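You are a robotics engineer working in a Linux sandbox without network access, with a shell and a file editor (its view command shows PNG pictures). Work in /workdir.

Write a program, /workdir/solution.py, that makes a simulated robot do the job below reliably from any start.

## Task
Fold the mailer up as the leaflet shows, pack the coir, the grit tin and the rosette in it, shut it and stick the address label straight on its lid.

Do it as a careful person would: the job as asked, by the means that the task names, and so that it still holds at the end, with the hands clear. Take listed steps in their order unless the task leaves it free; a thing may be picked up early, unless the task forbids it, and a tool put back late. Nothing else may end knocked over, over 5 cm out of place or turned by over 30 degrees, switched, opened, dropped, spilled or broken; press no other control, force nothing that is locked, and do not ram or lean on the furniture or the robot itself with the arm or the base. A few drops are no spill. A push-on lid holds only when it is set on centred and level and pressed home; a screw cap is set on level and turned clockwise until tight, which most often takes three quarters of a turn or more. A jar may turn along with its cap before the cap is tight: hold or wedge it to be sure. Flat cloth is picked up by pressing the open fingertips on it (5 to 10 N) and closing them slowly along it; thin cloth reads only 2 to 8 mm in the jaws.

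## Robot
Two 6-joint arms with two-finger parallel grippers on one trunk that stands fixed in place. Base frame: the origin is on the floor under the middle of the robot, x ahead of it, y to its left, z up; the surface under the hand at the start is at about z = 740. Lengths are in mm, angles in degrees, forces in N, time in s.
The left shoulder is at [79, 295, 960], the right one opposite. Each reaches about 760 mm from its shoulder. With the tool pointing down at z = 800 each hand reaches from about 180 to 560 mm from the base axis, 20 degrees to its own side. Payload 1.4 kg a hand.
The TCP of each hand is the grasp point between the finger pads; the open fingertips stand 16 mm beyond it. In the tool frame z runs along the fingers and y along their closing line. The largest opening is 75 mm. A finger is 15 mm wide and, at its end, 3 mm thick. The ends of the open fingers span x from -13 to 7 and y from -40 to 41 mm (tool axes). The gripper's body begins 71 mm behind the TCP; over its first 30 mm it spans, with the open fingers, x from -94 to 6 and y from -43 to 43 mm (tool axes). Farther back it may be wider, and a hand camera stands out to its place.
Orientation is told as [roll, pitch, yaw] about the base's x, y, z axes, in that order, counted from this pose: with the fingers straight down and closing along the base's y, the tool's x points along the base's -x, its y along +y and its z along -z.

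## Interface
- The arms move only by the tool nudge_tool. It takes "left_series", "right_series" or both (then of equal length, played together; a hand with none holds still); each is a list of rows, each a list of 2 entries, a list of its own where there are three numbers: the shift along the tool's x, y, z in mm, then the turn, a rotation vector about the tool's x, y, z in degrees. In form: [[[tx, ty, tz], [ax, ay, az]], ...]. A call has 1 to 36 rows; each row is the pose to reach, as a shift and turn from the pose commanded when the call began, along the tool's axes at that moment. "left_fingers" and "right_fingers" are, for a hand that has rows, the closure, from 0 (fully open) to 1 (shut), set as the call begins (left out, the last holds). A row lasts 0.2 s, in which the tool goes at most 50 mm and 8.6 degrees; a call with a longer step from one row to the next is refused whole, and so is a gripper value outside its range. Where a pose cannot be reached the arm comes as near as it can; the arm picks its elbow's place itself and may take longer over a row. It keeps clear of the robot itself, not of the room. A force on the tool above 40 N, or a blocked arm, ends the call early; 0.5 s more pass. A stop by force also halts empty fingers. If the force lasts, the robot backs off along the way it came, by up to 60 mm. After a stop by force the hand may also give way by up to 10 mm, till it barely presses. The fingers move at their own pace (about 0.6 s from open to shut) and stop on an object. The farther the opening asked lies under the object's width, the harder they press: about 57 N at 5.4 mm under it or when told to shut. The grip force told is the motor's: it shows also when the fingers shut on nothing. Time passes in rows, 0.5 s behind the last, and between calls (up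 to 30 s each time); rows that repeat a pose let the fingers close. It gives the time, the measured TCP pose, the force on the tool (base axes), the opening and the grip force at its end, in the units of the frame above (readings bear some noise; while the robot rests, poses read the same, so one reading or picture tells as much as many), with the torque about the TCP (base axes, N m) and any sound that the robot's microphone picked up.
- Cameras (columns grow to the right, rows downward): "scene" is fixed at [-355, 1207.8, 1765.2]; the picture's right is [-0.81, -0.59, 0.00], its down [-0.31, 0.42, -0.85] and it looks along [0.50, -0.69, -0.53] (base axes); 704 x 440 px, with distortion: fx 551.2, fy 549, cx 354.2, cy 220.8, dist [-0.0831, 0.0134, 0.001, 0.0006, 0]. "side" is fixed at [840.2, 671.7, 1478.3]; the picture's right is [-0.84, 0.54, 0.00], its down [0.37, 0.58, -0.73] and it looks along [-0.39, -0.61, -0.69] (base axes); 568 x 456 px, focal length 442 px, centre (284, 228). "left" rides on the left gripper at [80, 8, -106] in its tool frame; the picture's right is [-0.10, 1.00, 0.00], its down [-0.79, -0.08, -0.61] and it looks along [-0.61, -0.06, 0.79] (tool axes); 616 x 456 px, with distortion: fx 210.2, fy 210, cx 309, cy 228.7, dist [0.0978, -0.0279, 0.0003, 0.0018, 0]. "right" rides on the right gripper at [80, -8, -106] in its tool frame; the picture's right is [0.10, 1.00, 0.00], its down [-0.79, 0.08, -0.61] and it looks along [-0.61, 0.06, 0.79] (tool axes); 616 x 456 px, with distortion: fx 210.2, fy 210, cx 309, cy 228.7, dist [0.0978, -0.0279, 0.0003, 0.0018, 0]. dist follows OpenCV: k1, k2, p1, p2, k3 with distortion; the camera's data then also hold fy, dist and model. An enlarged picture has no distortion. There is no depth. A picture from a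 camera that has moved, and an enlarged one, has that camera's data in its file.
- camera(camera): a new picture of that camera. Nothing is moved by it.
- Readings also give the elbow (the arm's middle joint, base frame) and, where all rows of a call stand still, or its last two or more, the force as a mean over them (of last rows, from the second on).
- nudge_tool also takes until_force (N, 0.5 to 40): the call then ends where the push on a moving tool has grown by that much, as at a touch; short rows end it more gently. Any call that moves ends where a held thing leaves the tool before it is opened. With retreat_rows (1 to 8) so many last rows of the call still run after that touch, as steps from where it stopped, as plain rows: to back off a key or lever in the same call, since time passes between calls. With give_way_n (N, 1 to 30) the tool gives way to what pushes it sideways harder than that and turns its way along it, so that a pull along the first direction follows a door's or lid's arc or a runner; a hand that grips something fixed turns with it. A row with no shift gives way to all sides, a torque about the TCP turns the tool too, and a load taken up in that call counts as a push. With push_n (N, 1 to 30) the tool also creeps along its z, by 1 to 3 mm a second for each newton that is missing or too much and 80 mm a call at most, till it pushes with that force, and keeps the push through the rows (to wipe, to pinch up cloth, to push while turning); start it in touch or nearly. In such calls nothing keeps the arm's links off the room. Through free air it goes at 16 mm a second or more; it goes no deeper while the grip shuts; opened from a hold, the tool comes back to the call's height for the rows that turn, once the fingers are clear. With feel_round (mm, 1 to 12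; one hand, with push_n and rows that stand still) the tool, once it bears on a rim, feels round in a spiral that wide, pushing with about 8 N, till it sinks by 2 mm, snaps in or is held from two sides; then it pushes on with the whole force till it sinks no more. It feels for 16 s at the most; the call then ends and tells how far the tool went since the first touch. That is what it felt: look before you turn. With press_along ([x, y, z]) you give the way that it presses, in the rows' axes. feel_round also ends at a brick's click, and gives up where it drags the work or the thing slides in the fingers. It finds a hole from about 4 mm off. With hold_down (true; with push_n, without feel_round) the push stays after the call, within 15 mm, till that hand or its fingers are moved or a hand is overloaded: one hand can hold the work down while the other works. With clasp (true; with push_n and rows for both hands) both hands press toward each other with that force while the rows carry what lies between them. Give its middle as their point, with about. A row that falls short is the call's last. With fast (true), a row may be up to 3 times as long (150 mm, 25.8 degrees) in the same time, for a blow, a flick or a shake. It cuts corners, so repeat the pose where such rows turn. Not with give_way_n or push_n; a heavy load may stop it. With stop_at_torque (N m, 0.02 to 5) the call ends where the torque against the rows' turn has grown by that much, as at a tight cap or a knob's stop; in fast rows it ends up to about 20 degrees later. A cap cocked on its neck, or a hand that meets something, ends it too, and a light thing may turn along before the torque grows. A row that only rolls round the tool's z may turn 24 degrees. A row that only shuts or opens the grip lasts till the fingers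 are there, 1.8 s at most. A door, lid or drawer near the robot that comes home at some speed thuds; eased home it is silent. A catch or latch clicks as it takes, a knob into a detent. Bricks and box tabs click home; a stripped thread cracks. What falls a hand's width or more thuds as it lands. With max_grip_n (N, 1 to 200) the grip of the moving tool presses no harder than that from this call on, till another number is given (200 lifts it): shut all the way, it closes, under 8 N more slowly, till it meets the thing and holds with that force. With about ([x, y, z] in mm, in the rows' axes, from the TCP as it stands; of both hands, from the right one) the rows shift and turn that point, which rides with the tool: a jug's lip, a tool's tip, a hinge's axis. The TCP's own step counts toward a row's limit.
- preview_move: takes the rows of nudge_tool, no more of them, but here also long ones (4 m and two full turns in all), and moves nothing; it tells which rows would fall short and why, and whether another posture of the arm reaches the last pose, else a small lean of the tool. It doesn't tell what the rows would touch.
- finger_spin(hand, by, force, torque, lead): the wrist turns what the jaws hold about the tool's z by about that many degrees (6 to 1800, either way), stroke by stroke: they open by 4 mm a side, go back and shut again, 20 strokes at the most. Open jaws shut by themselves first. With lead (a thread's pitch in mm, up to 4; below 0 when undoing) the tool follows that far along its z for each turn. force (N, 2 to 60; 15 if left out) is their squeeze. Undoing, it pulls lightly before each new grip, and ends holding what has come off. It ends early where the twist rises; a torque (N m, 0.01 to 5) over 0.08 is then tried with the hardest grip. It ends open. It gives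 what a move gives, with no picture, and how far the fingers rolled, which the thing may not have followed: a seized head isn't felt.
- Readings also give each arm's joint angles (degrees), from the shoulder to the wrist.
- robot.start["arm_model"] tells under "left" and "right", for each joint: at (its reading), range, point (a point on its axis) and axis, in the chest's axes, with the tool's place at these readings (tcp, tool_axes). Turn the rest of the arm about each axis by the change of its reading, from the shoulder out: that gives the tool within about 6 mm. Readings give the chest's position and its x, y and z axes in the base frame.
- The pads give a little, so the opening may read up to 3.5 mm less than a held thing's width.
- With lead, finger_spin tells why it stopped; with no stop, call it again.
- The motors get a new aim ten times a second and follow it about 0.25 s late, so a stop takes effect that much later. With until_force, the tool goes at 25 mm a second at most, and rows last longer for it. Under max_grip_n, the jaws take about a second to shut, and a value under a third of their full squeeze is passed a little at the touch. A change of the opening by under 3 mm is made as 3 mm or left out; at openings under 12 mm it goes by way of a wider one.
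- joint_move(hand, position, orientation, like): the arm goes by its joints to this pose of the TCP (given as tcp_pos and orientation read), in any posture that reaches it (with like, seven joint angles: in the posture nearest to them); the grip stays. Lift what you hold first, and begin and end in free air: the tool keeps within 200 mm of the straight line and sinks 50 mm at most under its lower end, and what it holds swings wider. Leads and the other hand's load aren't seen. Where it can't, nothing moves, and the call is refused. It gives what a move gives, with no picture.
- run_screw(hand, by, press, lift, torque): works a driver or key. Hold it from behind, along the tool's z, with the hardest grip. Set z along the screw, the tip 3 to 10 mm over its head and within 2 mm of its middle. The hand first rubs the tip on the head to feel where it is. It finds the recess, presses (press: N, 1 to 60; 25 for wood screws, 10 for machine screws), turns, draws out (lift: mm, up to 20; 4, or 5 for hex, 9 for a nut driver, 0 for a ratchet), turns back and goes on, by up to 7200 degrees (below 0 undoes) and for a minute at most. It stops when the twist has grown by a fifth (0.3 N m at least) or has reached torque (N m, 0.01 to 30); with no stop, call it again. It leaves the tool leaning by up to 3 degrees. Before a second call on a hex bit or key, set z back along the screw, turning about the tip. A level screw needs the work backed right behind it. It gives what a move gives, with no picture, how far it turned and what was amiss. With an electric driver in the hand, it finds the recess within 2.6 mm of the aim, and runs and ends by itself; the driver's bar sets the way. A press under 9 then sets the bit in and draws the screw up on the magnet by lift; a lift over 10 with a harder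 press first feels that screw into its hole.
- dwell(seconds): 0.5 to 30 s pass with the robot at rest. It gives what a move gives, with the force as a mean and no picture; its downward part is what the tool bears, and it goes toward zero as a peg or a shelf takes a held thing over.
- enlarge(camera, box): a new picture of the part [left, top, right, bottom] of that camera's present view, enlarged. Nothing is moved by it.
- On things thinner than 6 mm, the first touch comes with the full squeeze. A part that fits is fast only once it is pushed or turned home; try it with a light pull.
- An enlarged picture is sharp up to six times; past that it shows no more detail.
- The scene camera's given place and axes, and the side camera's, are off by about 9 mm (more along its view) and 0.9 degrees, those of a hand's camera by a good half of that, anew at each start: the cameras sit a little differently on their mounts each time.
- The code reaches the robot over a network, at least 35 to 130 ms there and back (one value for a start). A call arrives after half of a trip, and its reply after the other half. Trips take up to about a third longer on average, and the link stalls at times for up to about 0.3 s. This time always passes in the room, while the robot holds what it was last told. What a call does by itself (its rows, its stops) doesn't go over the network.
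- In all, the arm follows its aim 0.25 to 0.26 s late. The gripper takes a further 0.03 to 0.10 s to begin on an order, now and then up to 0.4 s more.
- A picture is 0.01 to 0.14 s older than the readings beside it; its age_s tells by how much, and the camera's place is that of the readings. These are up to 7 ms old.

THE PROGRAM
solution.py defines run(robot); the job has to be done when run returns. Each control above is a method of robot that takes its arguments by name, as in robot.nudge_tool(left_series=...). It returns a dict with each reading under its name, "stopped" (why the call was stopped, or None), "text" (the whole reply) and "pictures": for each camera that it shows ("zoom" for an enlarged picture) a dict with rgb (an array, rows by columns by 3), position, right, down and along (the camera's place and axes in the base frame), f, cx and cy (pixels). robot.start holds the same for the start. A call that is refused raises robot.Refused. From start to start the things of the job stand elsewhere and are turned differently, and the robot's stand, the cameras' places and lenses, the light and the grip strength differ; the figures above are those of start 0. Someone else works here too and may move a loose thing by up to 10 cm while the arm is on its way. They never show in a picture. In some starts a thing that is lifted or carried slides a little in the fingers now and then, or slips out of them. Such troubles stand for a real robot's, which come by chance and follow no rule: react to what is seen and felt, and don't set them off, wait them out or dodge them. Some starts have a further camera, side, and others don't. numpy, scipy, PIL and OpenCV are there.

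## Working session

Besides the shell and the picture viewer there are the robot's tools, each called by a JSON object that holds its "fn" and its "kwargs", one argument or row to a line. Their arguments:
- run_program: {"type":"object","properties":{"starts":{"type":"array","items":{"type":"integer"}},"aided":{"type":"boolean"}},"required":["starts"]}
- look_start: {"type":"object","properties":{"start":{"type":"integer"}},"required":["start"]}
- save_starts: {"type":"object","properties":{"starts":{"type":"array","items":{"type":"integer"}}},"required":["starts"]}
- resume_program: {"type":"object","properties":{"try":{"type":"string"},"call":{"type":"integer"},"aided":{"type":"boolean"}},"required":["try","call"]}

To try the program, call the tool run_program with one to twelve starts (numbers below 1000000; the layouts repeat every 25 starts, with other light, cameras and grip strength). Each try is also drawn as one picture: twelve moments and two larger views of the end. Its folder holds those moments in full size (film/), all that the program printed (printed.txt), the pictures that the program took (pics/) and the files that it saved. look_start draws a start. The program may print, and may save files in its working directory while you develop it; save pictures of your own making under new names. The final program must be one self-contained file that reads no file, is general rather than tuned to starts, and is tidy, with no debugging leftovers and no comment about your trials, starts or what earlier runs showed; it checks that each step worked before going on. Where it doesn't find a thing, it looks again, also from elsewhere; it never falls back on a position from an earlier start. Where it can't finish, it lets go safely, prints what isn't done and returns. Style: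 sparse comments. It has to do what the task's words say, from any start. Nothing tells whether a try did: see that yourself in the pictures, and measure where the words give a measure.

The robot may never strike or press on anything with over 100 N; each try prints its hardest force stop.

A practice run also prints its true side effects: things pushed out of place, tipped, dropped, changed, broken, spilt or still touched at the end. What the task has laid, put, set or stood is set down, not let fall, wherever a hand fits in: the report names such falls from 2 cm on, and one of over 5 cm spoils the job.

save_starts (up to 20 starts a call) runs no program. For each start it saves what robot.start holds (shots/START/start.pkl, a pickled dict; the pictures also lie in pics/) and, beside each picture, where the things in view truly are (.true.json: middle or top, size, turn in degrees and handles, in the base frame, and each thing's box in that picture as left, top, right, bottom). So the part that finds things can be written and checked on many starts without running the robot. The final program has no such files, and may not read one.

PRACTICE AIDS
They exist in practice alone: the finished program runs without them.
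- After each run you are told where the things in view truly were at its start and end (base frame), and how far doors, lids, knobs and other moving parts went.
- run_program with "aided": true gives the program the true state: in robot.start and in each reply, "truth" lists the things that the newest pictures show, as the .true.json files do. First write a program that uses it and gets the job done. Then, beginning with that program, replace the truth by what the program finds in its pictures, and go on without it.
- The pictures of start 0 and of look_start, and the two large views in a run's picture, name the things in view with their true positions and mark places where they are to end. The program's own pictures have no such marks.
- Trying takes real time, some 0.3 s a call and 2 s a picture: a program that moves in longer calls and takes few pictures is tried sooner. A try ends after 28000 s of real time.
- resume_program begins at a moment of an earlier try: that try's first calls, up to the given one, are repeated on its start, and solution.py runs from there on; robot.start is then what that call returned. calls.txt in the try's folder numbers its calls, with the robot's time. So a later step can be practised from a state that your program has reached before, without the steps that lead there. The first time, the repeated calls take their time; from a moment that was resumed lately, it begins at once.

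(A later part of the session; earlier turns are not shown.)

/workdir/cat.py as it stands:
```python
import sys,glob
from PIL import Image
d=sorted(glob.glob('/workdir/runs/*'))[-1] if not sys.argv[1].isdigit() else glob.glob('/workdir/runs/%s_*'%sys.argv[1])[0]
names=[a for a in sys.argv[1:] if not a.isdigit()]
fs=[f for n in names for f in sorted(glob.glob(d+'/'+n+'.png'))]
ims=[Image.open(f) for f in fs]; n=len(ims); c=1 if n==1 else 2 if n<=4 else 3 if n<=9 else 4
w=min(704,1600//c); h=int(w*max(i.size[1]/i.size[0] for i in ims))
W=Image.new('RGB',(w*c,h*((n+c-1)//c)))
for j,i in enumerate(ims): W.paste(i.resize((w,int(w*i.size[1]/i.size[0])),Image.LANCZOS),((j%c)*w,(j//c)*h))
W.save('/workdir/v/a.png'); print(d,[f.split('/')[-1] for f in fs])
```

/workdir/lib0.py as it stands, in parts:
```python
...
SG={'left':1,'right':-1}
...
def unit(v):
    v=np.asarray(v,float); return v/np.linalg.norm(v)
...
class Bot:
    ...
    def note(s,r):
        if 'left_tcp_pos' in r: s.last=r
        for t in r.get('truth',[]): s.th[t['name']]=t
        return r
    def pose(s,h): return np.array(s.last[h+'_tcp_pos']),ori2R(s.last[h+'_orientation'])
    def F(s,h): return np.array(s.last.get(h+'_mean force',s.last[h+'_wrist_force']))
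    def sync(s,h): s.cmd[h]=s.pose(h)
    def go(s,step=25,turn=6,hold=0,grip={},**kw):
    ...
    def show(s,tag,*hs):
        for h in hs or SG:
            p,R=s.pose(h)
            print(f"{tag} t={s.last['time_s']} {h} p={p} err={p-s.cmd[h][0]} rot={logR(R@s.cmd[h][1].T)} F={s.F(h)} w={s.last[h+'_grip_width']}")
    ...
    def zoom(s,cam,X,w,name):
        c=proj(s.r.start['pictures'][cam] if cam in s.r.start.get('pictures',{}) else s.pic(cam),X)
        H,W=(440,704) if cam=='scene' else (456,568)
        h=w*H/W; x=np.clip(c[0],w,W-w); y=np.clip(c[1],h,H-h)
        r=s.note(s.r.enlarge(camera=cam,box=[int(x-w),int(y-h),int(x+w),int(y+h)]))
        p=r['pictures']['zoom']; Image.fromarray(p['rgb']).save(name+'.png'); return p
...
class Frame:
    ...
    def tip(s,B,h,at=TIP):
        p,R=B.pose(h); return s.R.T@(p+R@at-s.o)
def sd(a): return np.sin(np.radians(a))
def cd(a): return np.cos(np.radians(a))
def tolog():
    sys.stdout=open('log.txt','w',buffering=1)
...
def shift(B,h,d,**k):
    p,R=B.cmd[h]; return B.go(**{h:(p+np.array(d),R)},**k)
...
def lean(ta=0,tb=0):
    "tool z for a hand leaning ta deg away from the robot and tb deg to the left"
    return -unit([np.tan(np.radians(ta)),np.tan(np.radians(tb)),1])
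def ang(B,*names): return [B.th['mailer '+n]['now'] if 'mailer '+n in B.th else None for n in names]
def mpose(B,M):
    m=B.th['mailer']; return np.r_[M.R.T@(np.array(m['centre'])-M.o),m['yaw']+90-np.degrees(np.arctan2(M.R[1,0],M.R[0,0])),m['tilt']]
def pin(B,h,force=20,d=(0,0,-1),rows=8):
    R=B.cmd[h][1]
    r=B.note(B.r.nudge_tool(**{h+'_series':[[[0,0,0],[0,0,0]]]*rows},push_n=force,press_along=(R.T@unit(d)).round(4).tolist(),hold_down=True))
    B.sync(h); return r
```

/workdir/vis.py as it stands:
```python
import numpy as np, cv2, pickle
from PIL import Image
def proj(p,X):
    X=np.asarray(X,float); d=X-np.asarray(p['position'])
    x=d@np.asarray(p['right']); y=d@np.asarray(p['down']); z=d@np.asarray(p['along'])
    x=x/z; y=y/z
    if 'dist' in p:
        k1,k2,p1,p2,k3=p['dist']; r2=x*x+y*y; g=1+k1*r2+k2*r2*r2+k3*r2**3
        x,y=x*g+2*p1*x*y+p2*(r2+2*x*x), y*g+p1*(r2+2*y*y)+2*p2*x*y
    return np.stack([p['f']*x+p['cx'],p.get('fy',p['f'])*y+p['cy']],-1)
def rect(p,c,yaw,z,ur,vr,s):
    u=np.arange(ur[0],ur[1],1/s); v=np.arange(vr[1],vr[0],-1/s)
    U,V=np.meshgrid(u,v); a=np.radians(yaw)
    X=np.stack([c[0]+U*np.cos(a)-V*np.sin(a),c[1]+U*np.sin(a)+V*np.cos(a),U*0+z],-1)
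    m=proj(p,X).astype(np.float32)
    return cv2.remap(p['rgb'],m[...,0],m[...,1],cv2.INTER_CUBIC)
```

{"fn": "run_program", "kwargs": {
  "starts": [15],
  "aided": true
}}

```text
start 15: the program ran to its end; ended at 87 s after 56 calls; force stops 0; side effects: parcel lid is still touched; picture: runs/028_start15/film.png
truly, at the start (base frame, mm): mailer middle [368.0, 19.0, 741.0], turned -91.0 degrees; coir middle [482.0, 425.0, 760.0], turned -83.0 degrees; mailer inside top [372.0, 19.0, 743.0], turned -91.0 degrees; grit tin middle [398.0, 415.0, 760.0], turned -83.0 degrees; rosette middle [315.0, 407.0, 766.0], turned -83.0 degrees; address label middle [375.0, -320.0, 815.0], turned -100.0 degrees; mailer right front ear middle [269.0, -109.0, 741.0], turned to -0.0 degrees (shut 90.0, open 0.0); mailer front wall middle [269.0, 20.0, 741.0], turned to 0.0 degrees (shut 90.0, open 0.0); mailer right outer wall middle [366.0, -119.0, 741.0], turned to 0.0 degrees (shut 90.0, open 0.0); mailer right wall top middle [365.0, -157.0, 741.0], turned to 0.0 degrees (shut 90.0, open 0.0); mailer right inner wall middle [365.0, -194.0, 741.0], turned to 0.0 degrees (shut 90.0, open 0.0); mailer left front ear middle [272.0, 149.0, 741.0], turned to -0.0 degrees (shut 90.0, open 0.0); mailer right back ear middle [463.0, -111.0, 741.0], turned to 0.0 degrees (shut 90.0, open 0.0); mailer back wall middle [466.0, 18.0, 741.0], turned to -0.0 degrees (shut 90.0, open 0.0); mailer left outer wall middle [369.0, 157.0, 741.0], turned to 0.0 degrees (shut 90.0, open 0.0); goods board middle [398.0, 415.0, 744.0], turned -83.0 degrees
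truly, at the end (base frame, mm): mailer middle [370.0, 21.0, 742.0], turned -90.0 degrees; coir middle [482.0, 425.0, 760.0], turned -83.0 degrees; mailer inside top [374.0, 21.0, 743.0], turned -90.0 degrees; grit tin middle [398.0, 415.0, 760.0], turned -83.0 degrees; rosette middle [315.0, 407.0, 766.0], turned -83.0 degrees; address label middle [375.0, -320.0, 815.0], turned -100.0 degrees; mailer left lid wing middle [567.0, 138.0, 742.0], turned to 1.2 degrees (shut 90.0, open 0.0); mailer right lid wing middle [565.0, -98.0, 742.0], turned to 0.4 degrees (shut 90.0, open 0.0); mailer lid middle [565.0, 20.0, 741.0], turned to 0.0 degrees (shut 90.0, open 0.0); mailer left back ear middle [468.0, 149.0, 742.0], turned to -0.0 degrees (shut 90.0, open 0.0); mailer right back ear middle [466.0, -109.0, 742.0], turned to 0.2 degrees (shut 90.0, open 0.0); mailer tuck flap middle [659.0, 19.0, 742.0], turned to 0.1 degrees (shut 90.0, open 0.0); mailer back wall middle [468.0, 20.0, 742.0], turned to -0.1 degrees (shut 90.0, open 0.0); mailer right outer wall middle [369.0, -117.0, 742.0], turned to 0.0 degrees (shut 90.0, open 0.0); mailer left outer wall middle [371.0, 159.0, 742.0], turned to -0.0 degrees (shut 90.0, open 0.0); mailer left wall top middle [371.0, 197.0, 742.0], turned to -0.0 degrees (shut 90.0, open 0.0)
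truly, parts that move: mailer right front ear turns from 90 (shut) to 0 (open) degrees: -0 at the start, -0 to -0 on the way, -0 at the end; mailer front wall turns from 90 (shut) to 0 (open) degrees: 0 at the start, 0 to 0 on the way, 0 at the end; mailer right outer wall turns from 90 (shut) to 0 (open) degrees: 0 at the start, 0 to 0 on the way, 0 at the end; mailer right wall top turns from 90 (shut) to 0 (open) degrees: 0 at the start, 0 to 0 on the way, -0 at the end; mailer right inner wall turns from 90 (shut) to 0 (open) degrees: 0 at the start, 0 to 0 on the way, 0 at the end; mailer left front ear turns from 90 (shut) to 0 (open) degrees: -0 at the start, -0 to -0 on the way, -0 at the end; mailer right back ear turns from 90 (shut) to 0 (open) degrees: 0 at the start, 0 to 0.2 on the way, 0.2 at the end; mailer back wall turns from 90 (shut) to 0 (open) degrees: -0 at the start, -0.1 to -0 on the way, -0.1 at the end
```

```bash
cd /workdir; cat $(ls -d runs/* | tail -1)/log.txt
```

```text
[] [204.5 -58.7   7.3] [-5.7 -5.3 17.9]
10 -3 z0=-2.3 [-11.    2.3   1.3] pre [207.3 150.4  -3.3] [-11.8   9.8   5.3] | [150.1  -0.5] [1.2] | [150.2   1.8] [3.1] [1. 1. 2. 0. 0.]
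10 0 z0=-2.9 [ 0.6 -0.2  2.1] pre [207.7 150.   -0.7] [-11.3  11.1   1.6] | [149.9   0.9] [2.6] | [150.    2.5] [3.6] [1. 1. 2. 0. 0.]
10 1.5 z0=6.2 [10.1 -1.3 -1.7] pre [211.2 123.6  12.8] [-11.1   3.3   0.8] | [123.5  14.1] [1.0] | [123.7  16.4] [1.0] [1. 1. 2. 1. 0.]
4 -3 z0=-0.5 [-6.7  2.4 -1.4] pre [209.8 129.4  -0.1] [3.5 0.5 2.6] | [129.1   1.6] [-0.0] | [128.7   3.5] [-0.0] [1. 1. 2. 1. 0.]
4 0 z0=1.4 [-5.3  2.3 -0.7] pre [209.2 125.6   4.4] [-9.9  4.5  0.9] | [125.3   6.8] [0.0] | [125.6   9.9] [0.0] [1. 1. 2. 1. 0.]
4 1.5 z0=-2.0 [-9.3  3.6  0.8] pre [210.3 123.8   1.3] [-12.8   5.4   1.8] | [124.1   0.6] [-0.0] | [124.6   2. ] [-0.0] [1. 2. 2. 1. 0.]
20 -3 z0=-3.0 [7.1 0.  2.8] pre [204.5 150.5  -3.8] [1.5 8.8 9.6] | [150.5  -2.6] [-0.0] | [150.3  -1.6] [0.0] [2. 2. 2. 1. 0.]
20 0 z0=-2.4 [ 9.3 -0.8 -1.1] pre [210.  123.    0.9] [-8.8  2.7  1.6] | [123.2   1.7] [0.9] | [123.6   4. ] [0.8] [2. 2. 2. 1. 0.]
20 1.5 z0=-1.6 [-10.4   2.    2.6] pre [207.6 150.6  -2.5] [-11.5   9.9   2.2] | [150.8  -1.4] [0.5] | [150.6   0.2] [1.5] [2. 2. 2. 1. 0.]
[205.7 -56.5   7.5] [-6.5 -8.6 26.5]
```

```bash
cd /workdir; cat >> lib0.py <<'E'
def rel(B,h,ds,along=None,**kw):
    "rows as base-frame shifts from the present command"
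    p,R=B.cmd[h]
    if along is not None: kw['press_along']=(R.T@unit(along)).round(4).tolist()
    r=B.note(B.r.nudge_tool(**{h+'_series':[[(R.T@np.array(d,float)).round(3).tolist(),[0,0,0]] for d in ds]},**kw))
    B.cmd[h]=(p+ds[-1],R)
    if r['stopped']: print('  STOP',r['stopped']); B.sync(h)
    return r
E
cat > solution.py <<'E'
import sys; sys.path.insert(0,'/workdir')
from lib0 import *
def run(robot):
    tolog()
    B=Bot(robot); M=Frame(B)
    zA=lean(-25,-20); PAD=np.array([7,37.5,16.]); zB=lean(-20,10); L=lambda b,z: M((207,b,z),zB,at=PAD)
    st=lambda tag,at=PAD: print(tag,M.tip(B,'left',at),B.F('left'),'R',M.tip(B,'right'),B.F('right'),ang(B,'left lid wing','lid','back wall'),mpose(B,M))
    B.go(left=[L(166,100),L(166,15)],right=[M((207,-60,100),zA),M((207,-60,20),zA)],grip={'left':0,'right':1},hold=1)
    r=pin(B,'right',25,rows=12); st('pin')
    print(robot.preview_move(left_series=[[[0,0,0],[0,0,0]]])['text'])
    r=rel(B,'left',[(0,0,0)]*6,(0,0,-1),push_n=5); st('down'); print(r['text'])
    r=rel(B,'left',[M.R@(0,-min(42,7*i),0) for i in range(1,9)],(0,0,-1),push_n=5); st('pre')
    B.note(robot.dwell(seconds=1)); st('dwell')
    for d in ((0,0,6),(0,-1,6),(0,-2,6),(0,-3,6),(0,-3,6),(0,-3,6)):
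        rel(B,'left',[M.R@d]*2); st('up')
    rel(B,'left',[M.R@(0,10*i,0) for i in range(1,7)]); st('free'); B.show('x','left')
E
```

```text
(no output)
```

{"fn": "run_program", "kwargs": {
  "starts": [15],
  "aided": true
}}

```text
start 15: the program ran to its end; ended at 23 s after 13 calls; force stops 0; side effects: parcel lid is still touched; picture: runs/029_start15/film.png
truly, at the start (base frame, mm): mailer middle [368.0, 19.0, 741.0], turned -91.0 degrees; coir middle [482.0, 425.0, 760.0], turned -83.0 degrees; mailer inside top [372.0, 19.0, 743.0], turned -91.0 degrees; grit tin middle [398.0, 415.0, 760.0], turned -83.0 degrees; rosette middle [315.0, 407.0, 766.0], turned -83.0 degrees; address label middle [375.0, -320.0, 815.0], turned -100.0 degrees; mailer right front ear middle [269.0, -109.0, 741.0], turned to -0.0 degrees (shut 90.0, open 0.0); mailer front wall middle [269.0, 20.0, 741.0], turned to 0.0 degrees (shut 90.0, open 0.0); mailer right outer wall middle [366.0, -119.0, 741.0], turned to 0.0 degrees (shut 90.0, open 0.0); mailer right wall top middle [365.0, -157.0, 741.0], turned to 0.0 degrees (shut 90.0, open 0.0); mailer right inner wall middle [365.0, -194.0, 741.0], turned to 0.0 degrees (shut 90.0, open 0.0); mailer left front ear middle [272.0, 149.0, 741.0], turned to -0.0 degrees (shut 90.0, open 0.0); mailer right back ear middle [463.0, -111.0, 741.0], turned to 0.0 degrees (shut 90.0, open 0.0); mailer back wall middle [466.0, 18.0, 741.0], turned to -0.0 degrees (shut 90.0, open 0.0); mailer left outer wall middle [369.0, 157.0, 741.0], turned to 0.0 degrees (shut 90.0, open 0.0); goods board middle [398.0, 415.0, 744.0], turned -83.0 degrees
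truly, at the end (base frame, mm): mailer middle [368.0, 19.0, 742.0], turned -91.0 degrees; coir middle [482.0, 425.0, 760.0], turned -83.0 degrees; mailer inside top [372.0, 19.0, 743.0], turned -91.0 degrees; grit tin middle [398.0, 415.0, 760.0], turned -83.0 degrees; rosette middle [315.0, 407.0, 766.0], turned -83.0 degrees; address label middle [375.0, -320.0, 815.0], turned -100.0 degrees; mailer right lid wing middle [563.0, -101.0, 742.0], turned to 0.4 degrees (shut 90.0, open 0.0); mailer left lid wing middle [566.0, 135.0, 745.0], turned to 7.1 degrees (shut 90.0, open 0.0); mailer lid middle [563.0, 17.0, 741.0], turned to 0.0 degrees (shut 90.0, open 0.0); mailer right back ear middle [464.0, -111.0, 742.0], turned to 0.1 degrees (shut 90.0, open 0.0); mailer left back ear middle [467.0, 147.0, 742.0], turned to -0.0 degrees (shut 90.0, open 0.0); mailer tuck flap middle [657.0, 16.0, 742.0], turned to 0.1 degrees (shut 90.0, open 0.0); mailer back wall middle [467.0, 18.0, 741.0], turned to -0.1 degrees (shut 90.0, open 0.0); mailer left outer wall middle [370.0, 157.0, 742.0], turned to -0.0 degrees (shut 90.0, open 0.0); mailer right outer wall middle [366.0, -119.0, 742.0], turned to 0.0 degrees (shut 90.0, open 0.0); mailer left wall top middle [370.0, 195.0, 742.0], turned to -0.0 degrees (shut 90.0, open 0.0)
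truly, parts that move: mailer right front ear turns from 90 (shut) to 0 (open) degrees: -0 at the start, -0 to -0 on the way, -0 at the end; mailer front wall turns from 90 (shut) to 0 (open) degrees: 0 at the start, 0 to 0 on the way, 0 at the end; mailer right outer wall turns from 90 (shut) to 0 (open) degrees: 0 at the start, 0 to 0 on the way, 0 at the end; mailer right wall top turns from 90 (shut) to 0 (open) degrees: 0 at the start, 0 to 0 on the way, 0 at the end; mailer right inner wall turns from 90 (shut) to 0 (open) degrees: 0 at the start, 0 to 0 on the way, 0 at the end; mailer left front ear turns from 90 (shut) to 0 (open) degrees: -0 at the start, -0 to -0 on the way, -0 at the end; mailer right back ear turns from 90 (shut) to 0 (open) degrees: 0 at the start, 0 to 0.1 on the way, 0.1 at the end; mailer back wall turns from 90 (shut) to 0 (open) degrees: -0 at the start, -0.1 to -0 on the way, -0.1 at the end
```

```bash
cd /workdir; cat $(ls -d runs/* | tail -1)/log.txt | cut -c1-400
```

```text
pin [205.6 165.8  17.4] [-2.5  0.3  2.5] R [203.5 -59.3   7.4] [-6.7 -6.4 20.3] [0.0, 0.0, -0.1] [0. 0. 2. 0. 0.]
every row is in reach
down [205.3 165.8  -1. ] [-0.7  0.1  2.7] R [203.6 -59.2   7.4] [-8.9 -9.1 25.4] [0.0, 0.0, -0.1] [0. 0. 2. 0. 0.]
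time_s: 11.5
left_tcp_pos: [576.7, 147.3, 762.8]
left_orientation: [-10.8, -19.1, 2.3]
left_wrist_force: [0.7, -0.1, 2.7]
left_mean force: [-0.67, 0.07, 2.7]
left_moment: [-0.02, 0.07, -0.04]
left_grip_width: 74.9
left_grasp_force: 0.0
left_joint angles: [13.6, 62.1, 0.0, 60.9, 35.8, 84.7, 15.1]
left_elbow: [306.0, 240.2, 1083.9]
right_tcp_pos: [565.3, -49.1, 761.6]
right_orientation: [22.7, -20.6, -9.7]
right_wrist_force: [-8.7, -8.9, 25.8]
right_mean force: [-8.91, -9.07, 25.39]
right_still pressing with: 25
right_moment: [-0.14, 0.3, 0.02]
right_grip_width: 0.0
right_grasp_force: 39.3
right_joint angles: [21.5, 61.1, 0.0, 66.5, 23.4, 80.6, 29.4]
right_elbow: [294.1, -208.1, 1086.8]
left joints allow a turn about the tool's z of: [130.0, -100.0]
chest position: [-0.6, -0.1, 960.0]
chest axes: [[1.0, 0.0, 0.0006], [0.0, 1.0, 0.0001], [-0.0006, -0.0001, 1.0]]
pre [206.1 149.4  -3.6] [-9.2  9.6  7.1] R [203.7 -59.2   7.4] [-8.  -8.7 25.8] [0.0, 0.0, -0.1] [0. 0. 2. 0. 0.]
dwell [206.1 149.3  -3.7] [-6.8  8.7  7. ] R [203.8 -59.2   7.4] [-7.4 -8.5 25.2] [-0.0, 0.0, -0.1] [0. 0. 2. 0. 0.]
up [206.5 149.2  -2.6] [-5.2  7.7  2. ] R [203.7 -59.2   7.4] [-8.1 -9.7 25.4] [0.0, 0.0, -0.1] [0. 0. 2. 0. 0.]
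up [206.8 148.7  -0. ] [-0.6  7.9 -3.1] R [203.7 -59.2   7.4] [-7.7 -8.  25.3] [1.4, 0.0, -0.1] [0. 0. 2. 0. 0.]
up [206.8 148.3   4.8] [-0.4  8.4 -3.9] R [203.7 -59.2   7.5] [-7.1 -7.8 25.7] [5.8, 0.0, -0.1] [0. 0. 2. 0. 0.]
up [206.8 147.2  10.4] [ 1.6  9.1 -3.7] R [203.7 -59.2   7.5] [-6.5 -8.2 25.3] [11.2, 0.0, -0.1] [0. 0. 2. 0. 0.]
up [207.  145.7  17.3] [ 1.3  9.  -3.2] R [203.7 -59.2   7.5] [-7.4 -9.2 25.1] [17.8, 0.0, -0.1] [0. 0. 2. 0. 0.]
up [206.7 142.8  24.3] [-0.1  9.4 -1.8] R [203.7 -59.2   7.5] [-6.3 -7.7 24.9] [25.3, 0.0, -0.1] [0. 0. 2. 0. 0.]
free [203.1 174.2  24.5] [10.3 -2.5 -1.5] R [203.8 -58.9   7.6] [-7.  -9.  25.6] [7.1, 0.0, -0.1] [0. 0. 2. 0. 0.]
x t=23.4 left p=[575.5 155.5 787.8] err=[ -3.1   2.1 -26.9] rot=[0.6 0.7 0.8] F=[10.3 -2.5 -1.5] w=74.9
```

```bash
cd /workdir; cat > solution.py <<'E'
import sys; sys.path.insert(0,'/workdir')
from lib0 import *
def run(robot):
    tolog()
    B=Bot(robot); M=Frame(B)
    PAD=np.array([7,37.5,16.])
    st=lambda tag,at=PAD: print(tag,M.tip(B,'left',at),B.F('left'),ang(B,'left lid wing','lid','back wall'),mpose(B,M))
    st('0')
    for d in ((0,-3,6),(0,-3,5),(0,-3,5),(0,-3,4),(0,-2,3),(0,-2,3),(0,-2,2),(0,-2,2),(0,-2,1)):
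        rel(B,'left',[M.R@d]*2); st('up')
    rel(B,'left',[M.R@(0,10*i,0) for i in range(1,9)]); st('free')
E
cat runs/029*/calls.txt | tail -4
```

```text
10 19.5 s nudge_tool
11 20.5 s nudge_tool
12 21.5 s nudge_tool
13 23.4 s nudge_tool
```

{"fn": "resume_program", "kwargs": {
  "try": "029_start15",
  "call": 12,
  "aided": true
}}

```text
start 15: the program ran to its end; ended at 33 s after 10 calls; force stops 0; side effects: parcel lid is still touched; picture: runs/030_start15/film.png
truly, at the start (base frame, mm): mailer middle [368.0, 19.0, 741.0], turned -91.0 degrees; coir middle [482.0, 425.0, 760.0], turned -83.0 degrees; mailer inside top [372.0, 19.0, 743.0], turned -91.0 degrees; grit tin middle [398.0, 415.0, 760.0], turned -83.0 degrees; rosette middle [315.0, 407.0, 766.0], turned -83.0 degrees; address label middle [375.0, -320.0, 815.0], turned -100.0 degrees; mailer right front ear middle [269.0, -109.0, 741.0], turned to -0.0 degrees (shut 90.0, open 0.0); mailer front wall middle [269.0, 20.0, 741.0], turned to 0.0 degrees (shut 90.0, open 0.0); mailer right outer wall middle [366.0, -119.0, 741.0], turned to 0.0 degrees (shut 90.0, open 0.0); mailer right wall top middle [365.0, -157.0, 741.0], turned to 0.0 degrees (shut 90.0, open 0.0); mailer right inner wall middle [365.0, -194.0, 741.0], turned to 0.0 degrees (shut 90.0, open 0.0); mailer left front ear middle [272.0, 149.0, 741.0], turned to -0.0 degrees (shut 90.0, open 0.0); mailer right back ear middle [463.0, -111.0, 741.0], turned to 0.0 degrees (shut 90.0, open 0.0); mailer back wall middle [466.0, 18.0, 741.0], turned to -0.0 degrees (shut 90.0, open 0.0); mailer left outer wall middle [369.0, 157.0, 741.0], turned to 0.0 degrees (shut 90.0, open 0.0); goods board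 middle [398.0, 415.0, 744.0], turned -83.0 degrees
truly, at the end (base frame, mm): mailer middle [368.0, 19.0, 742.0], turned -91.0 degrees; coir middle [482.0, 425.0, 760.0], turned -83.0 degrees; mailer inside top [372.0, 19.0, 743.0], turned -91.0 degrees; grit tin middle [398.0, 415.0, 760.0], turned -83.0 degrees; rosette middle [315.0, 407.0, 766.0], turned -83.0 degrees; address label middle [375.0, -320.0, 815.0], turned -100.0 degrees; mailer right lid wing middle [563.0, -101.0, 742.0], turned to 0.4 degrees (shut 90.0, open 0.0); mailer left lid wing middle [566.0, 131.0, 755.0], turned to 32.5 degrees (shut 90.0, open 0.0); mailer lid middle [564.0, 17.0, 741.0], turned to 0.0 degrees (shut 90.0, open 0.0); mailer right back ear middle [464.0, -110.0, 742.0], turned to 0.1 degrees (shut 90.0, open 0.0); mailer tuck flap middle [657.0, 16.0, 742.0], turned to 0.1 degrees (shut 90.0, open 0.0); mailer back wall middle [467.0, 18.0, 741.0], turned to -0.1 degrees (shut 90.0, open 0.0); mailer left back ear middle [467.0, 147.0, 742.0], turned to -0.0 degrees (shut 90.0, open 0.0); mailer right outer wall middle [367.0, -119.0, 742.0], turned to 0.0 degrees (shut 90.0, open 0.0); mailer left outer wall middle [370.0, 157.0, 742.0], turned to -0.0 degrees (shut 90.0, open 0.0); mailer left wall top middle [370.0, 195.0, 742.0], turned to -0.0 degrees (shut 90.0, open 0.0)
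truly, parts that move: mailer right front ear turns from 90 (shut) to 0 (open) degrees: -0 at the start, -0 to -0 on the way, -0 at the end; mailer front wall turns from 90 (shut) to 0 (open) degrees: 0 at the start, 0 to 0 on the way, 0 at the end; mailer right outer wall turns from 90 (shut) to 0 (open) degrees: 0 at the start, 0 to 0 on the way, 0 at the end; mailer right wall top turns from 90 (shut) to 0 (open) degrees: 0 at the start, 0 to 0 on the way, -0 at the end; mailer right inner wall turns from 90 (shut) to 0 (open) degrees: 0 at the start, 0 to 0 on the way, 0 at the end; mailer left front ear turns from 90 (shut) to 0 (open) degrees: -0 at the start, -0 to -0 on the way, -0 at the end; mailer right back ear turns from 90 (shut) to 0 (open) degrees: 0 at the start, 0 to 0.1 on the way, 0.1 at the end; mailer back wall turns from 90 (shut) to 0 (open) degrees: -0 at the start, -0.1 to -0 on the way, -0.1 at the end
```

```bash
cd /workdir; cat $(ls -d runs/* | tail -1)/log.txt | cut -c1-400
```

```text
0 [206.6 142.9  24.3] [ 0.6 10.2 -2.3] [25.3, 0.0, -0.1] [0. 0. 2. 0. 0.]
up [206.7 139.2  32.2] [ 6.   5.5 -0.5] [34.2, 0.0, -0.1] [0. 0. 2. 0. 0.]
up [206.7 135.3  37.5] [0.5 6.6 0.3] [40.7, 0.0, -0.1] [0. 0. 2. 0. 0.]
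up [206.9 130.7  43.3] [-0.7  6.2 -0.2] [48.2, 0.0, -0.1] [0. 0. 2. 0. 0.]
up [206.8 124.6  48.3] [-3.1  5.   0.8] [56.3, 0.0, -0.1] [0. 0. 2. 0. 0.]
up [207.  118.2  51.9] [-1.5  3.9  2.7] [63.9, 0.0, -0.1] [0. 0. 2. 0. 0.]
up [207.  114.3  54. ] [0.2 3.4 0.8] [68.5, 0.0, -0.1] [0. 0. 2. 0. 0.]
up [205.5 100.9  56.4] [-6.7  2.6 -0.2] [32.5, 0.0, -0.1] [0. 0. 2. 0. 0.]
up [208.3  97.4  60.2] [-9.6  4.5 -1.1] [32.5, 0.0, -0.1] [0. 0. 2. 0. 0.]
up [210.9  94.7  62.9] [-11.2   4.5  -0.2] [32.5, 0.0, -0.1] [0. 0. 2. 0. 0.]
free [203.8 175.2  47.8] [11.2 -3.1 -1.1] [32.5, 0.0, -0.1] [0. 0. 2. 0. 0.]
```

```bash
cd /workdir; cat > solution.py <<'E'
import sys; sys.path.insert(0,'/workdir')
from lib0 import *
def run(robot):
    tolog()
    B=Bot(robot); M=Frame(B)
    EDGE=np.array([7,0,16.])
    st=lambda tag,at=EDGE: print(tag,M.tip(B,'left',at),B.F('left'),'R',B.F('right'),ang(B,'left lid wing','lid','back wall','left back ear','front wall'),mpose(B,M))
    zA=lean(-40,-15); xA=(0,-1,0)
    shift(B,'right',(0,0,60)); B.sync('right'); shift(B,'left',(0,20,10),hold=1); B.sync('left')
    zB=lean(-15,45)
    B.go(right=[M((-45,0,60),zA,xA),M((-45,0,15),zA,xA)],left=[M((195,175,50),zB,at=EDGE),M((195,170,8),zB,at=EDGE)],grip={'left':1},hold=2)
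    pin(B,'right',25,rows=10); st('pin'); print(M.tip(B,'right'))
    def S(phi,rho,b):
        return M((64+rho*cd(phi)+2*sd(phi),b,1.5+rho*sd(phi)-2*cd(phi)),lean(np.interp(phi,[20,70],[-15,0]),45),at=EDGE)
    for w in [(4,130,138),(15,132,130),(30,125,120),(45,112,105),(60,100,92),(75,90,85),(85,70,82),(92,56,82),(105,56,82),(120,56,82),(135,56,82),(150,56,82)]:
        r=B.go(left=S(*w),step=12,hold=1); st(w)
        if w[0] in (30,60,92,135,150): B.zoom('scene',M((60,0,60))[0],130,'a%03d'%w[0])
        if r['stopped']: break
    B.go(left=[S(p,56,82) for p in (135,120,105,90,75,60)],step=12,hold=1); st('back')
E
```

```text
(no output)
```

{"fn": "resume_program", "kwargs": {
  "try": "030_start15",
  "call": 22,
  "aided": true
}}

```text
start 15: the program ran to its end; ended at 65 s after 27 calls; force stops 0; side effects: parcel is still touched; picture: runs/031_start15/film.png
truly, at the start (base frame, mm): mailer middle [368.0, 19.0, 741.0], turned -91.0 degrees; coir middle [482.0, 425.0, 760.0], turned -83.0 degrees; mailer inside top [372.0, 19.0, 743.0], turned -91.0 degrees; grit tin middle [398.0, 415.0, 760.0], turned -83.0 degrees; rosette middle [315.0, 407.0, 766.0], turned -83.0 degrees; address label middle [375.0, -320.0, 815.0], turned -100.0 degrees; mailer right front ear middle [269.0, -109.0, 741.0], turned to -0.0 degrees (shut 90.0, open 0.0); mailer front wall middle [269.0, 20.0, 741.0], turned to 0.0 degrees (shut 90.0, open 0.0); mailer right outer wall middle [366.0, -119.0, 741.0], turned to 0.0 degrees (shut 90.0, open 0.0); mailer right wall top middle [365.0, -157.0, 741.0], turned to 0.0 degrees (shut 90.0, open 0.0); mailer right inner wall middle [365.0, -194.0, 741.0], turned to 0.0 degrees (shut 90.0, open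 0.0); mailer left front ear middle [272.0, 149.0, 741.0], turned to -0.0 degrees (shut 90.0, open 0.0); mailer right back ear middle [463.0, -111.0, 741.0], turned to 0.0 degrees (shut 90.0, open 0.0); mailer back wall middle [466.0, 18.0, 741.0], turned to -0.0 degrees (shut 90.0, open 0.0); mailer left outer wall middle [369.0, 157.0, 741.0], turned to 0.0 degrees (shut 90.0, open 0.0); goods board middle [398.0, 415.0, 744.0], turned -83.0 degrees
truly, at the end (base frame, mm): mailer middle [387.0, 22.0, 741.0], turned -90.0 degrees; coir middle [482.0, 425.0, 760.0], turned -83.0 degrees; mailer inside top [391.0, 22.0, 743.0], turned -90.0 degrees; grit tin middle [398.0, 415.0, 760.0], turned -83.0 degrees; rosette middle [315.0, 407.0, 766.0], turned -83.0 degrees; address label middle [375.0, -320.0, 815.0], turned -100.0 degrees; mailer front wall middle [289.0, 22.0, 742.0], turned to 0.1 degrees (shut 90.0, open 0.0); mailer left back ear middle [484.0, 151.0, 742.0], turned to 0.2 degrees (shut 90.0, open 0.0); mailer left outer wall middle [387.0, 160.0, 742.0], turned to 0.2 degrees (shut 90.0, open 0.0); mailer back wall middle [486.0, 22.0, 742.0], turned to 0.4 degrees (shut 90.0, open 0.0); mailer right front ear middle [290.0, -107.0, 742.0], turned to 0.0 degrees (shut 90.0, open 0.0); mailer left wall top middle [387.0, 198.0, 742.0], turned to -0.0 degrees (shut 90.0, open 0.0); mailer right outer wall middle [387.0, -116.0, 742.0], turned to 0.1 degrees (shut 90.0, open 0.0); mailer left lid wing middle [583.0, 136.0, 756.0], turned to 32.6 degrees (shut 90.0, open 0.0); mailer left front ear middle [290.0, 151.0, 742.0], turned to 0.0 degrees (shut 90.0, open 0.0); mailer left inner wall middle [387.0, 235.0, 742.0], turned to -0.0 degrees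 (shut 90.0, open 0.0)
truly, parts that move: mailer right front ear turns from 90 (shut) to 0 (open) degrees: -0 at the start, -0 to -0 on the way, 0 at the end; mailer front wall turns from 90 (shut) to 0 (open) degrees: 0 at the start, 0 to 0.1 on the way, 0.1 at the end; mailer right outer wall turns from 90 (shut) to 0 (open) degrees: 0 at the start, 0 to 0.1 on the way, 0.1 at the end; mailer right wall top turns from 90 (shut) to 0 (open) degrees: 0 at the start, 0 to 0 on the way, -0 at the end; mailer right inner wall turns from 90 (shut) to 0 (open) degrees: 0 at the start, 0 to 0 on the way, 0 at the end; mailer left front ear turns from 90 (shut) to 0 (open) degrees: -0 at the start, -0 to -0 on the way, 0 at the end; mailer right back ear turns from 90 (shut) to 0 (open) degrees: 0 at the start, 0 to 0.1 on the way, 0.1 at the end; mailer back wall turns from 90 (shut) to 0 (open) degrees: -0 at the start, -0.1 to 0.4 on the way, 0.4 at the end
```

```bash
cd /workdir; cat $(ls -d runs/* | tail -1)/log.txt | cut -c1-400; python3 cat.py 'a*'
```

```text
pin [193.2 171.7  12.8] [0.8 0.8 1.9] R [-7.  -2.  16.7] [32.4, 0.0, -0.0, 0.2, 0.1] [17.9  3.3  1.   1.   0. ]
[-28.6  -1.5   7.2]
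(4, 130, 138) [188.5 137.2  10. ] [10.1  1.  -3.4] R [-9.3 -0.8 24.5] [32.4, 0.0, -0.0, 0.2, 0.1] [17.9  3.3  1.   1.   0. ]
(15, 132, 130) [191.1 130.1  34.2] [11.5  1.9 -4.9] R [-8.6 -0.4 25.3] [49.1, 0.0, 0.2, 0.2, 0.1] [17.9  3.3  1.   1.   0. ]
(30, 125, 120) [173.5 120.5  62.3] [11.2  1.6 -2.9] R [-9.  -2.7 25.1] [32.7, 0.0, 0.4, 0.2, 0.1] [18.9  3.3  1.   1.   0. ]
(45, 112, 105) [142.9 106.9  79.1] [ 2.7  0.4 -2.5] R [-9.1 -3.5 26.1] [32.7, 0.0, 0.4, 0.2, 0.1] [18.9  3.3  1.   1.   0. ]
(60, 100, 92) [114.3  94.5  86.8] [ 9.2  0.  -3.7] R [-9.9 -2.1 25.5] [32.7, 0.0, 0.4, 0.2, 0.1] [18.9  3.3  1.   1.   0. ]
(75, 90, 85) [85.6 87.7 89.4] [ 6.  -0.8 -2.5] R [-8.8 -2.4 25. ] [32.7, 0.0, 0.4, 0.2, 0.1] [18.9  3.3  1.   1.   0. ]
(85, 70, 82) [68.1 84.7 72.9] [ 8.8  0.3 -1.9] R [-8.6 -2.5 24.9] [32.7, 0.0, 0.4, 0.2, 0.1] [18.9  3.3  1.   1.   0. ]
(92, 56, 82) [60.1 83.5 60.1] [ 5.6  0.2 -1.7] R [-9.3 -1.1 26.1] [32.7, 0.0, 0.4, 0.2, 0.1] [18.9  3.3  1.   1.   0. ]
(105, 56, 82) [48.  84.2 57.6] [ 7.9  0.  -1.7] R [-8.  -1.4 25.5] [32.7, 0.0, 0.4, 0.2, 0.1] [18.9  3.3  1.   1.   0. ]
(120, 56, 82) [33.8 85.6 53.2] [ 8.1  0.9 -4. ] R [-8.6 -1.6 25.6] [32.7, 0.0, 0.4, 0.2, 0.1] [18.9  3.3  1.   1.   0. ]
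(135, 56, 82) [21.9 85.8 44.6] [ 7.2  0.1 -3.2] R [-8.6 -1.  25.1] [32.7, 0.0, 0.4, 0.2, 0.1] [18.9  3.3  1.   1.   0. ]
(150, 56, 82) [12.9 85.9 34.9] [ 2.3  0.9 -1.2] R [-8.5 -0.6 25.5] [32.7, 0.0, 0.4, 0.2, 0.1] [18.9  3.3  1.   1.   0. ]
back [89.1 83.9 54.3] [-7.1 -0.1  3.2] R [-7.7 -1.3 24.8] [32.6, 0.0, 0.4, 0.2, 0.1] [18.9  3.3  1.   1.   0. ]
/workdir/runs/031_start15 ['a030.png', 'a060.png', 'a092.png', 'a135.png', 'a150.png']
```

View /workdir/v/a.png

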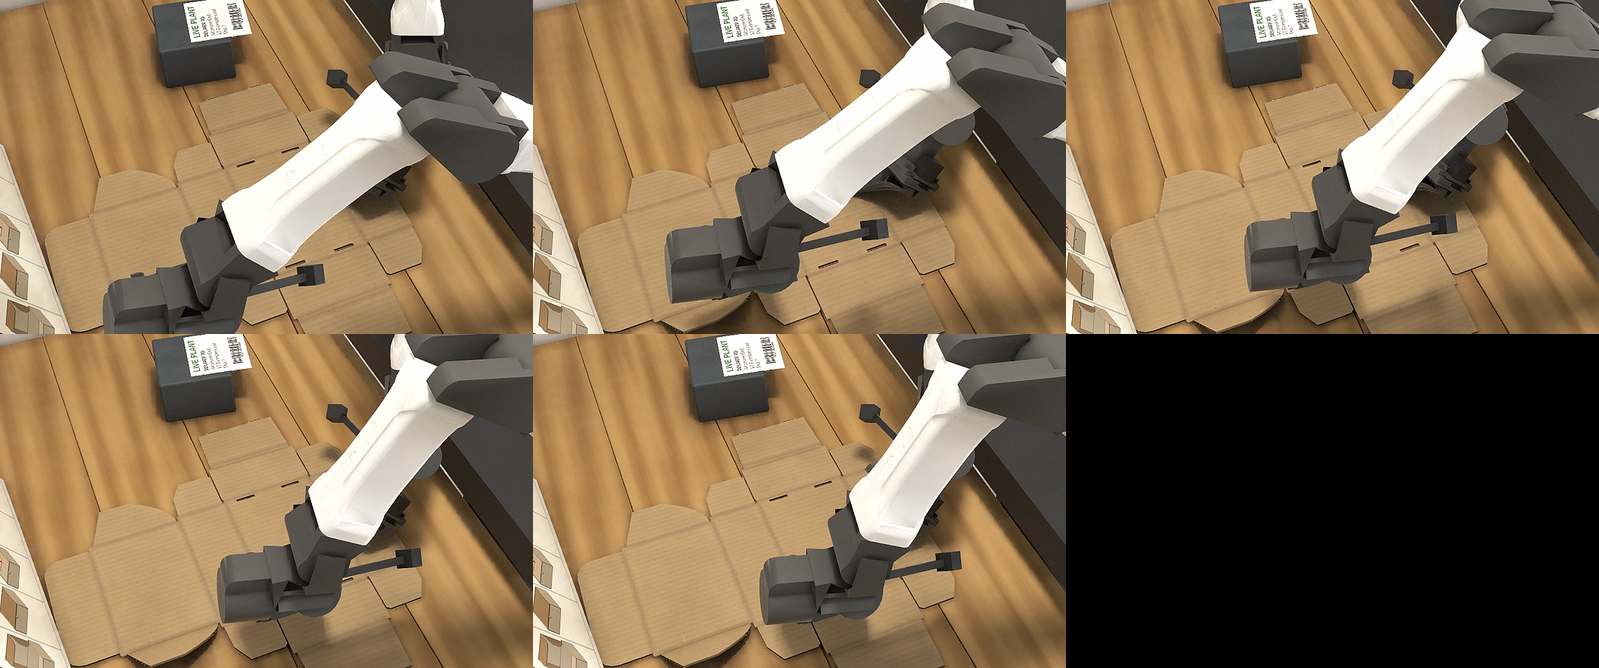

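```bash
cd /workdir; cat > solution.py <<'E'
import sys; sys.path.insert(0,'/workdir')
from lib0 import *
def run(robot):
    tolog()
    B=Bot(robot); M=Frame(B); D=[]
    def rec(h):
        r=B.last; D.append(dict(h=h,cmd=B.cmd[h],pose=B.pose(h),F=B.F(h),M=r[h+'_moment'],q=r[h+'_joint angles'],keys=list(r)))
    for h,s in SG.items():
        for tip,z,x in (((-165,s*130,0),lean(0,0),(-1,0,0)),((-100,s*200,0),lean(-10,s*30),(-1,0,0)),((110,s*215,0),lean(-30,0),(0,s,0))):
            P=lambda d: M(np.array(tip)+d,z,x)
            B.go(**{h:[P((0,0,60)),P((0,0,10))]},grip={h:1},hold=3); rec(h)
            for d in ((0,0,0),(0,0,-4),(0,0,-7),(8,0,-7),(-8,0,-7),(0,12,-7),(0,-12,-7),(0,0,-3),(0,0,20)):
                r=B.go(**{h:P(d)},hold=4,step=5)
                if r['stopped']: break
                rec(h)
            B.go(**{h:P((0,0,120))})
    pickle.dump(D,open('stiff.pkl','wb')); print(D[-1]['keys'])
E
```

```text
(no output)
```

{"fn": "run_program", "kwargs": {
  "starts": [13],
  "aided": true
}}

```text
start 13: the program ran to its end; ended at 102 s after 55 calls; force stops 2, the hardest at 51 N; side effects: none; picture: runs/032_start13/film.png
truly, at the start (base frame, mm): mailer middle [409.0, 68.0, 741.0], turned -92.0 degrees; coir middle [368.0, 440.0, 760.0], turned 103.0 degrees; mailer inside top [413.0, 68.0, 743.0], turned -92.0 degrees; grit tin middle [451.0, 459.0, 760.0], turned 103.0 degrees; rosette middle [533.0, 477.0, 766.0], turned 103.0 degrees; address label middle [503.0, -289.0, 815.0], turned -79.0 degrees; label feeder middle [539.0, -282.0, 777.0], turned -79.0 degrees; mailer right inner wall middle [403.0, -145.0, 741.0], turned to 0.0 degrees (shut 90.0, open 0.0); goods board middle [451.0, 459.0, 744.0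], turned 103.0 degrees; mailer right wall top middle [404.0, -107.0, 741.0], turned to 0.0 degrees (shut 90.0, open 0.0); mailer right front ear middle [308.0, -58.0, 741.0], turned to -0.0 degrees (shut 90.0, open 0.0); mailer right outer wall middle [405.0, -70.0, 741.0], turned to 0.0 degrees (shut 90.0, open 0.0); mailer right back ear middle [502.0, -63.0, 741.0], turned to 0.0 degrees (shut 90.0, open 0.0); mailer left inner wall middle [415.0, 281.0, 741.0], turned to 0.0 degrees (shut 90.0, open 0.0)
truly, at the end (base frame, mm): mailer middle [409.0, 68.0, 741.0], turned -92.0 degrees; coir middle [368.0, 440.0, 760.0], turned 103.0 degrees; mailer inside top [413.0, 68.0, 743.0], turned -92.0 degrees; grit tin middle [451.0, 459.0, 760.0], turned 103.0 degrees; rosette middle [533.0, 477.0, 766.0], turned 103.0 degrees; address label middle [503.0, -289.0, 815.0], turned -79.0 degrees; mailer left back ear middle [510.0, 194.0, 741.0], turned to 0.0 degrees (shut 90.0, open 0.0); mailer right back ear middle [502.0, -63.0, 741.0], turned to 0.0 degrees (shut 90.0, open 0.0); mailer left inner wall middle [415.0, 281.0, 741.0], turned to 0.0 degrees (shut 90.0, open 0.0); mailer left wall top middle [414.0, 244.0, 741.0], turned to 0.0 degrees (shut 90.0, open 0.0); label feeder middle [539.0, -282.0, 777.0], turned -79.0 degrees; mailer right inner wall middle [403.0, -145.0, 741.0], turned to 0.0 degrees (shut 90.0, open 0.0); mailer right wall top middle [404.0, -107.0, 741.0], turned to 0.0 degrees (shut 90.0, open 0.0); mailer left outer wall middle [413.0, 206.0, 741.0], turned to 0.0 degrees (shut 90.0, open 0.0); mailer left lid wing middle [608.0, 181.0, 741.0], turned to 0.0 degrees (shut 90.0, open 0.0); mailer right outer wall middle [405.0, -70.0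, 741.0], turned to 0.0 degrees (shut 90.0, open 0.0)
truly, parts that move: mailer right inner wall turns from 90 (shut) to 0 (open) degrees: 0 at the start, 0 to 0 on the way, 0 at the end; mailer right wall top turns from 90 (shut) to 0 (open) degrees: 0 at the start, 0 to 0 on the way, 0 at the end; mailer right front ear turns from 90 (shut) to 0 (open) degrees: -0 at the start, -0 to -0 on the way, -0 at the end; mailer right outer wall turns from 90 (shut) to 0 (open) degrees: 0 at the start, 0 to 0 on the way, 0 at the end; mailer right back ear turns from 90 (shut) to 0 (open) degrees: 0 at the start, 0 to 0 on the way, 0 at the end; mailer left inner wall turns from 90 (shut) to 0 (open) degrees: 0 at the start, 0 to 0 on the way, 0 at the end; mailer left front ear turns from 90 (shut) to 0 (open) degrees: -0 at the start, -0 to -0 on the way, -0 at the end; mailer front wall turns from 90 (shut) to 0 (open) degrees: 0 at the start, 0 to 0 on the way, 0 at the end
```

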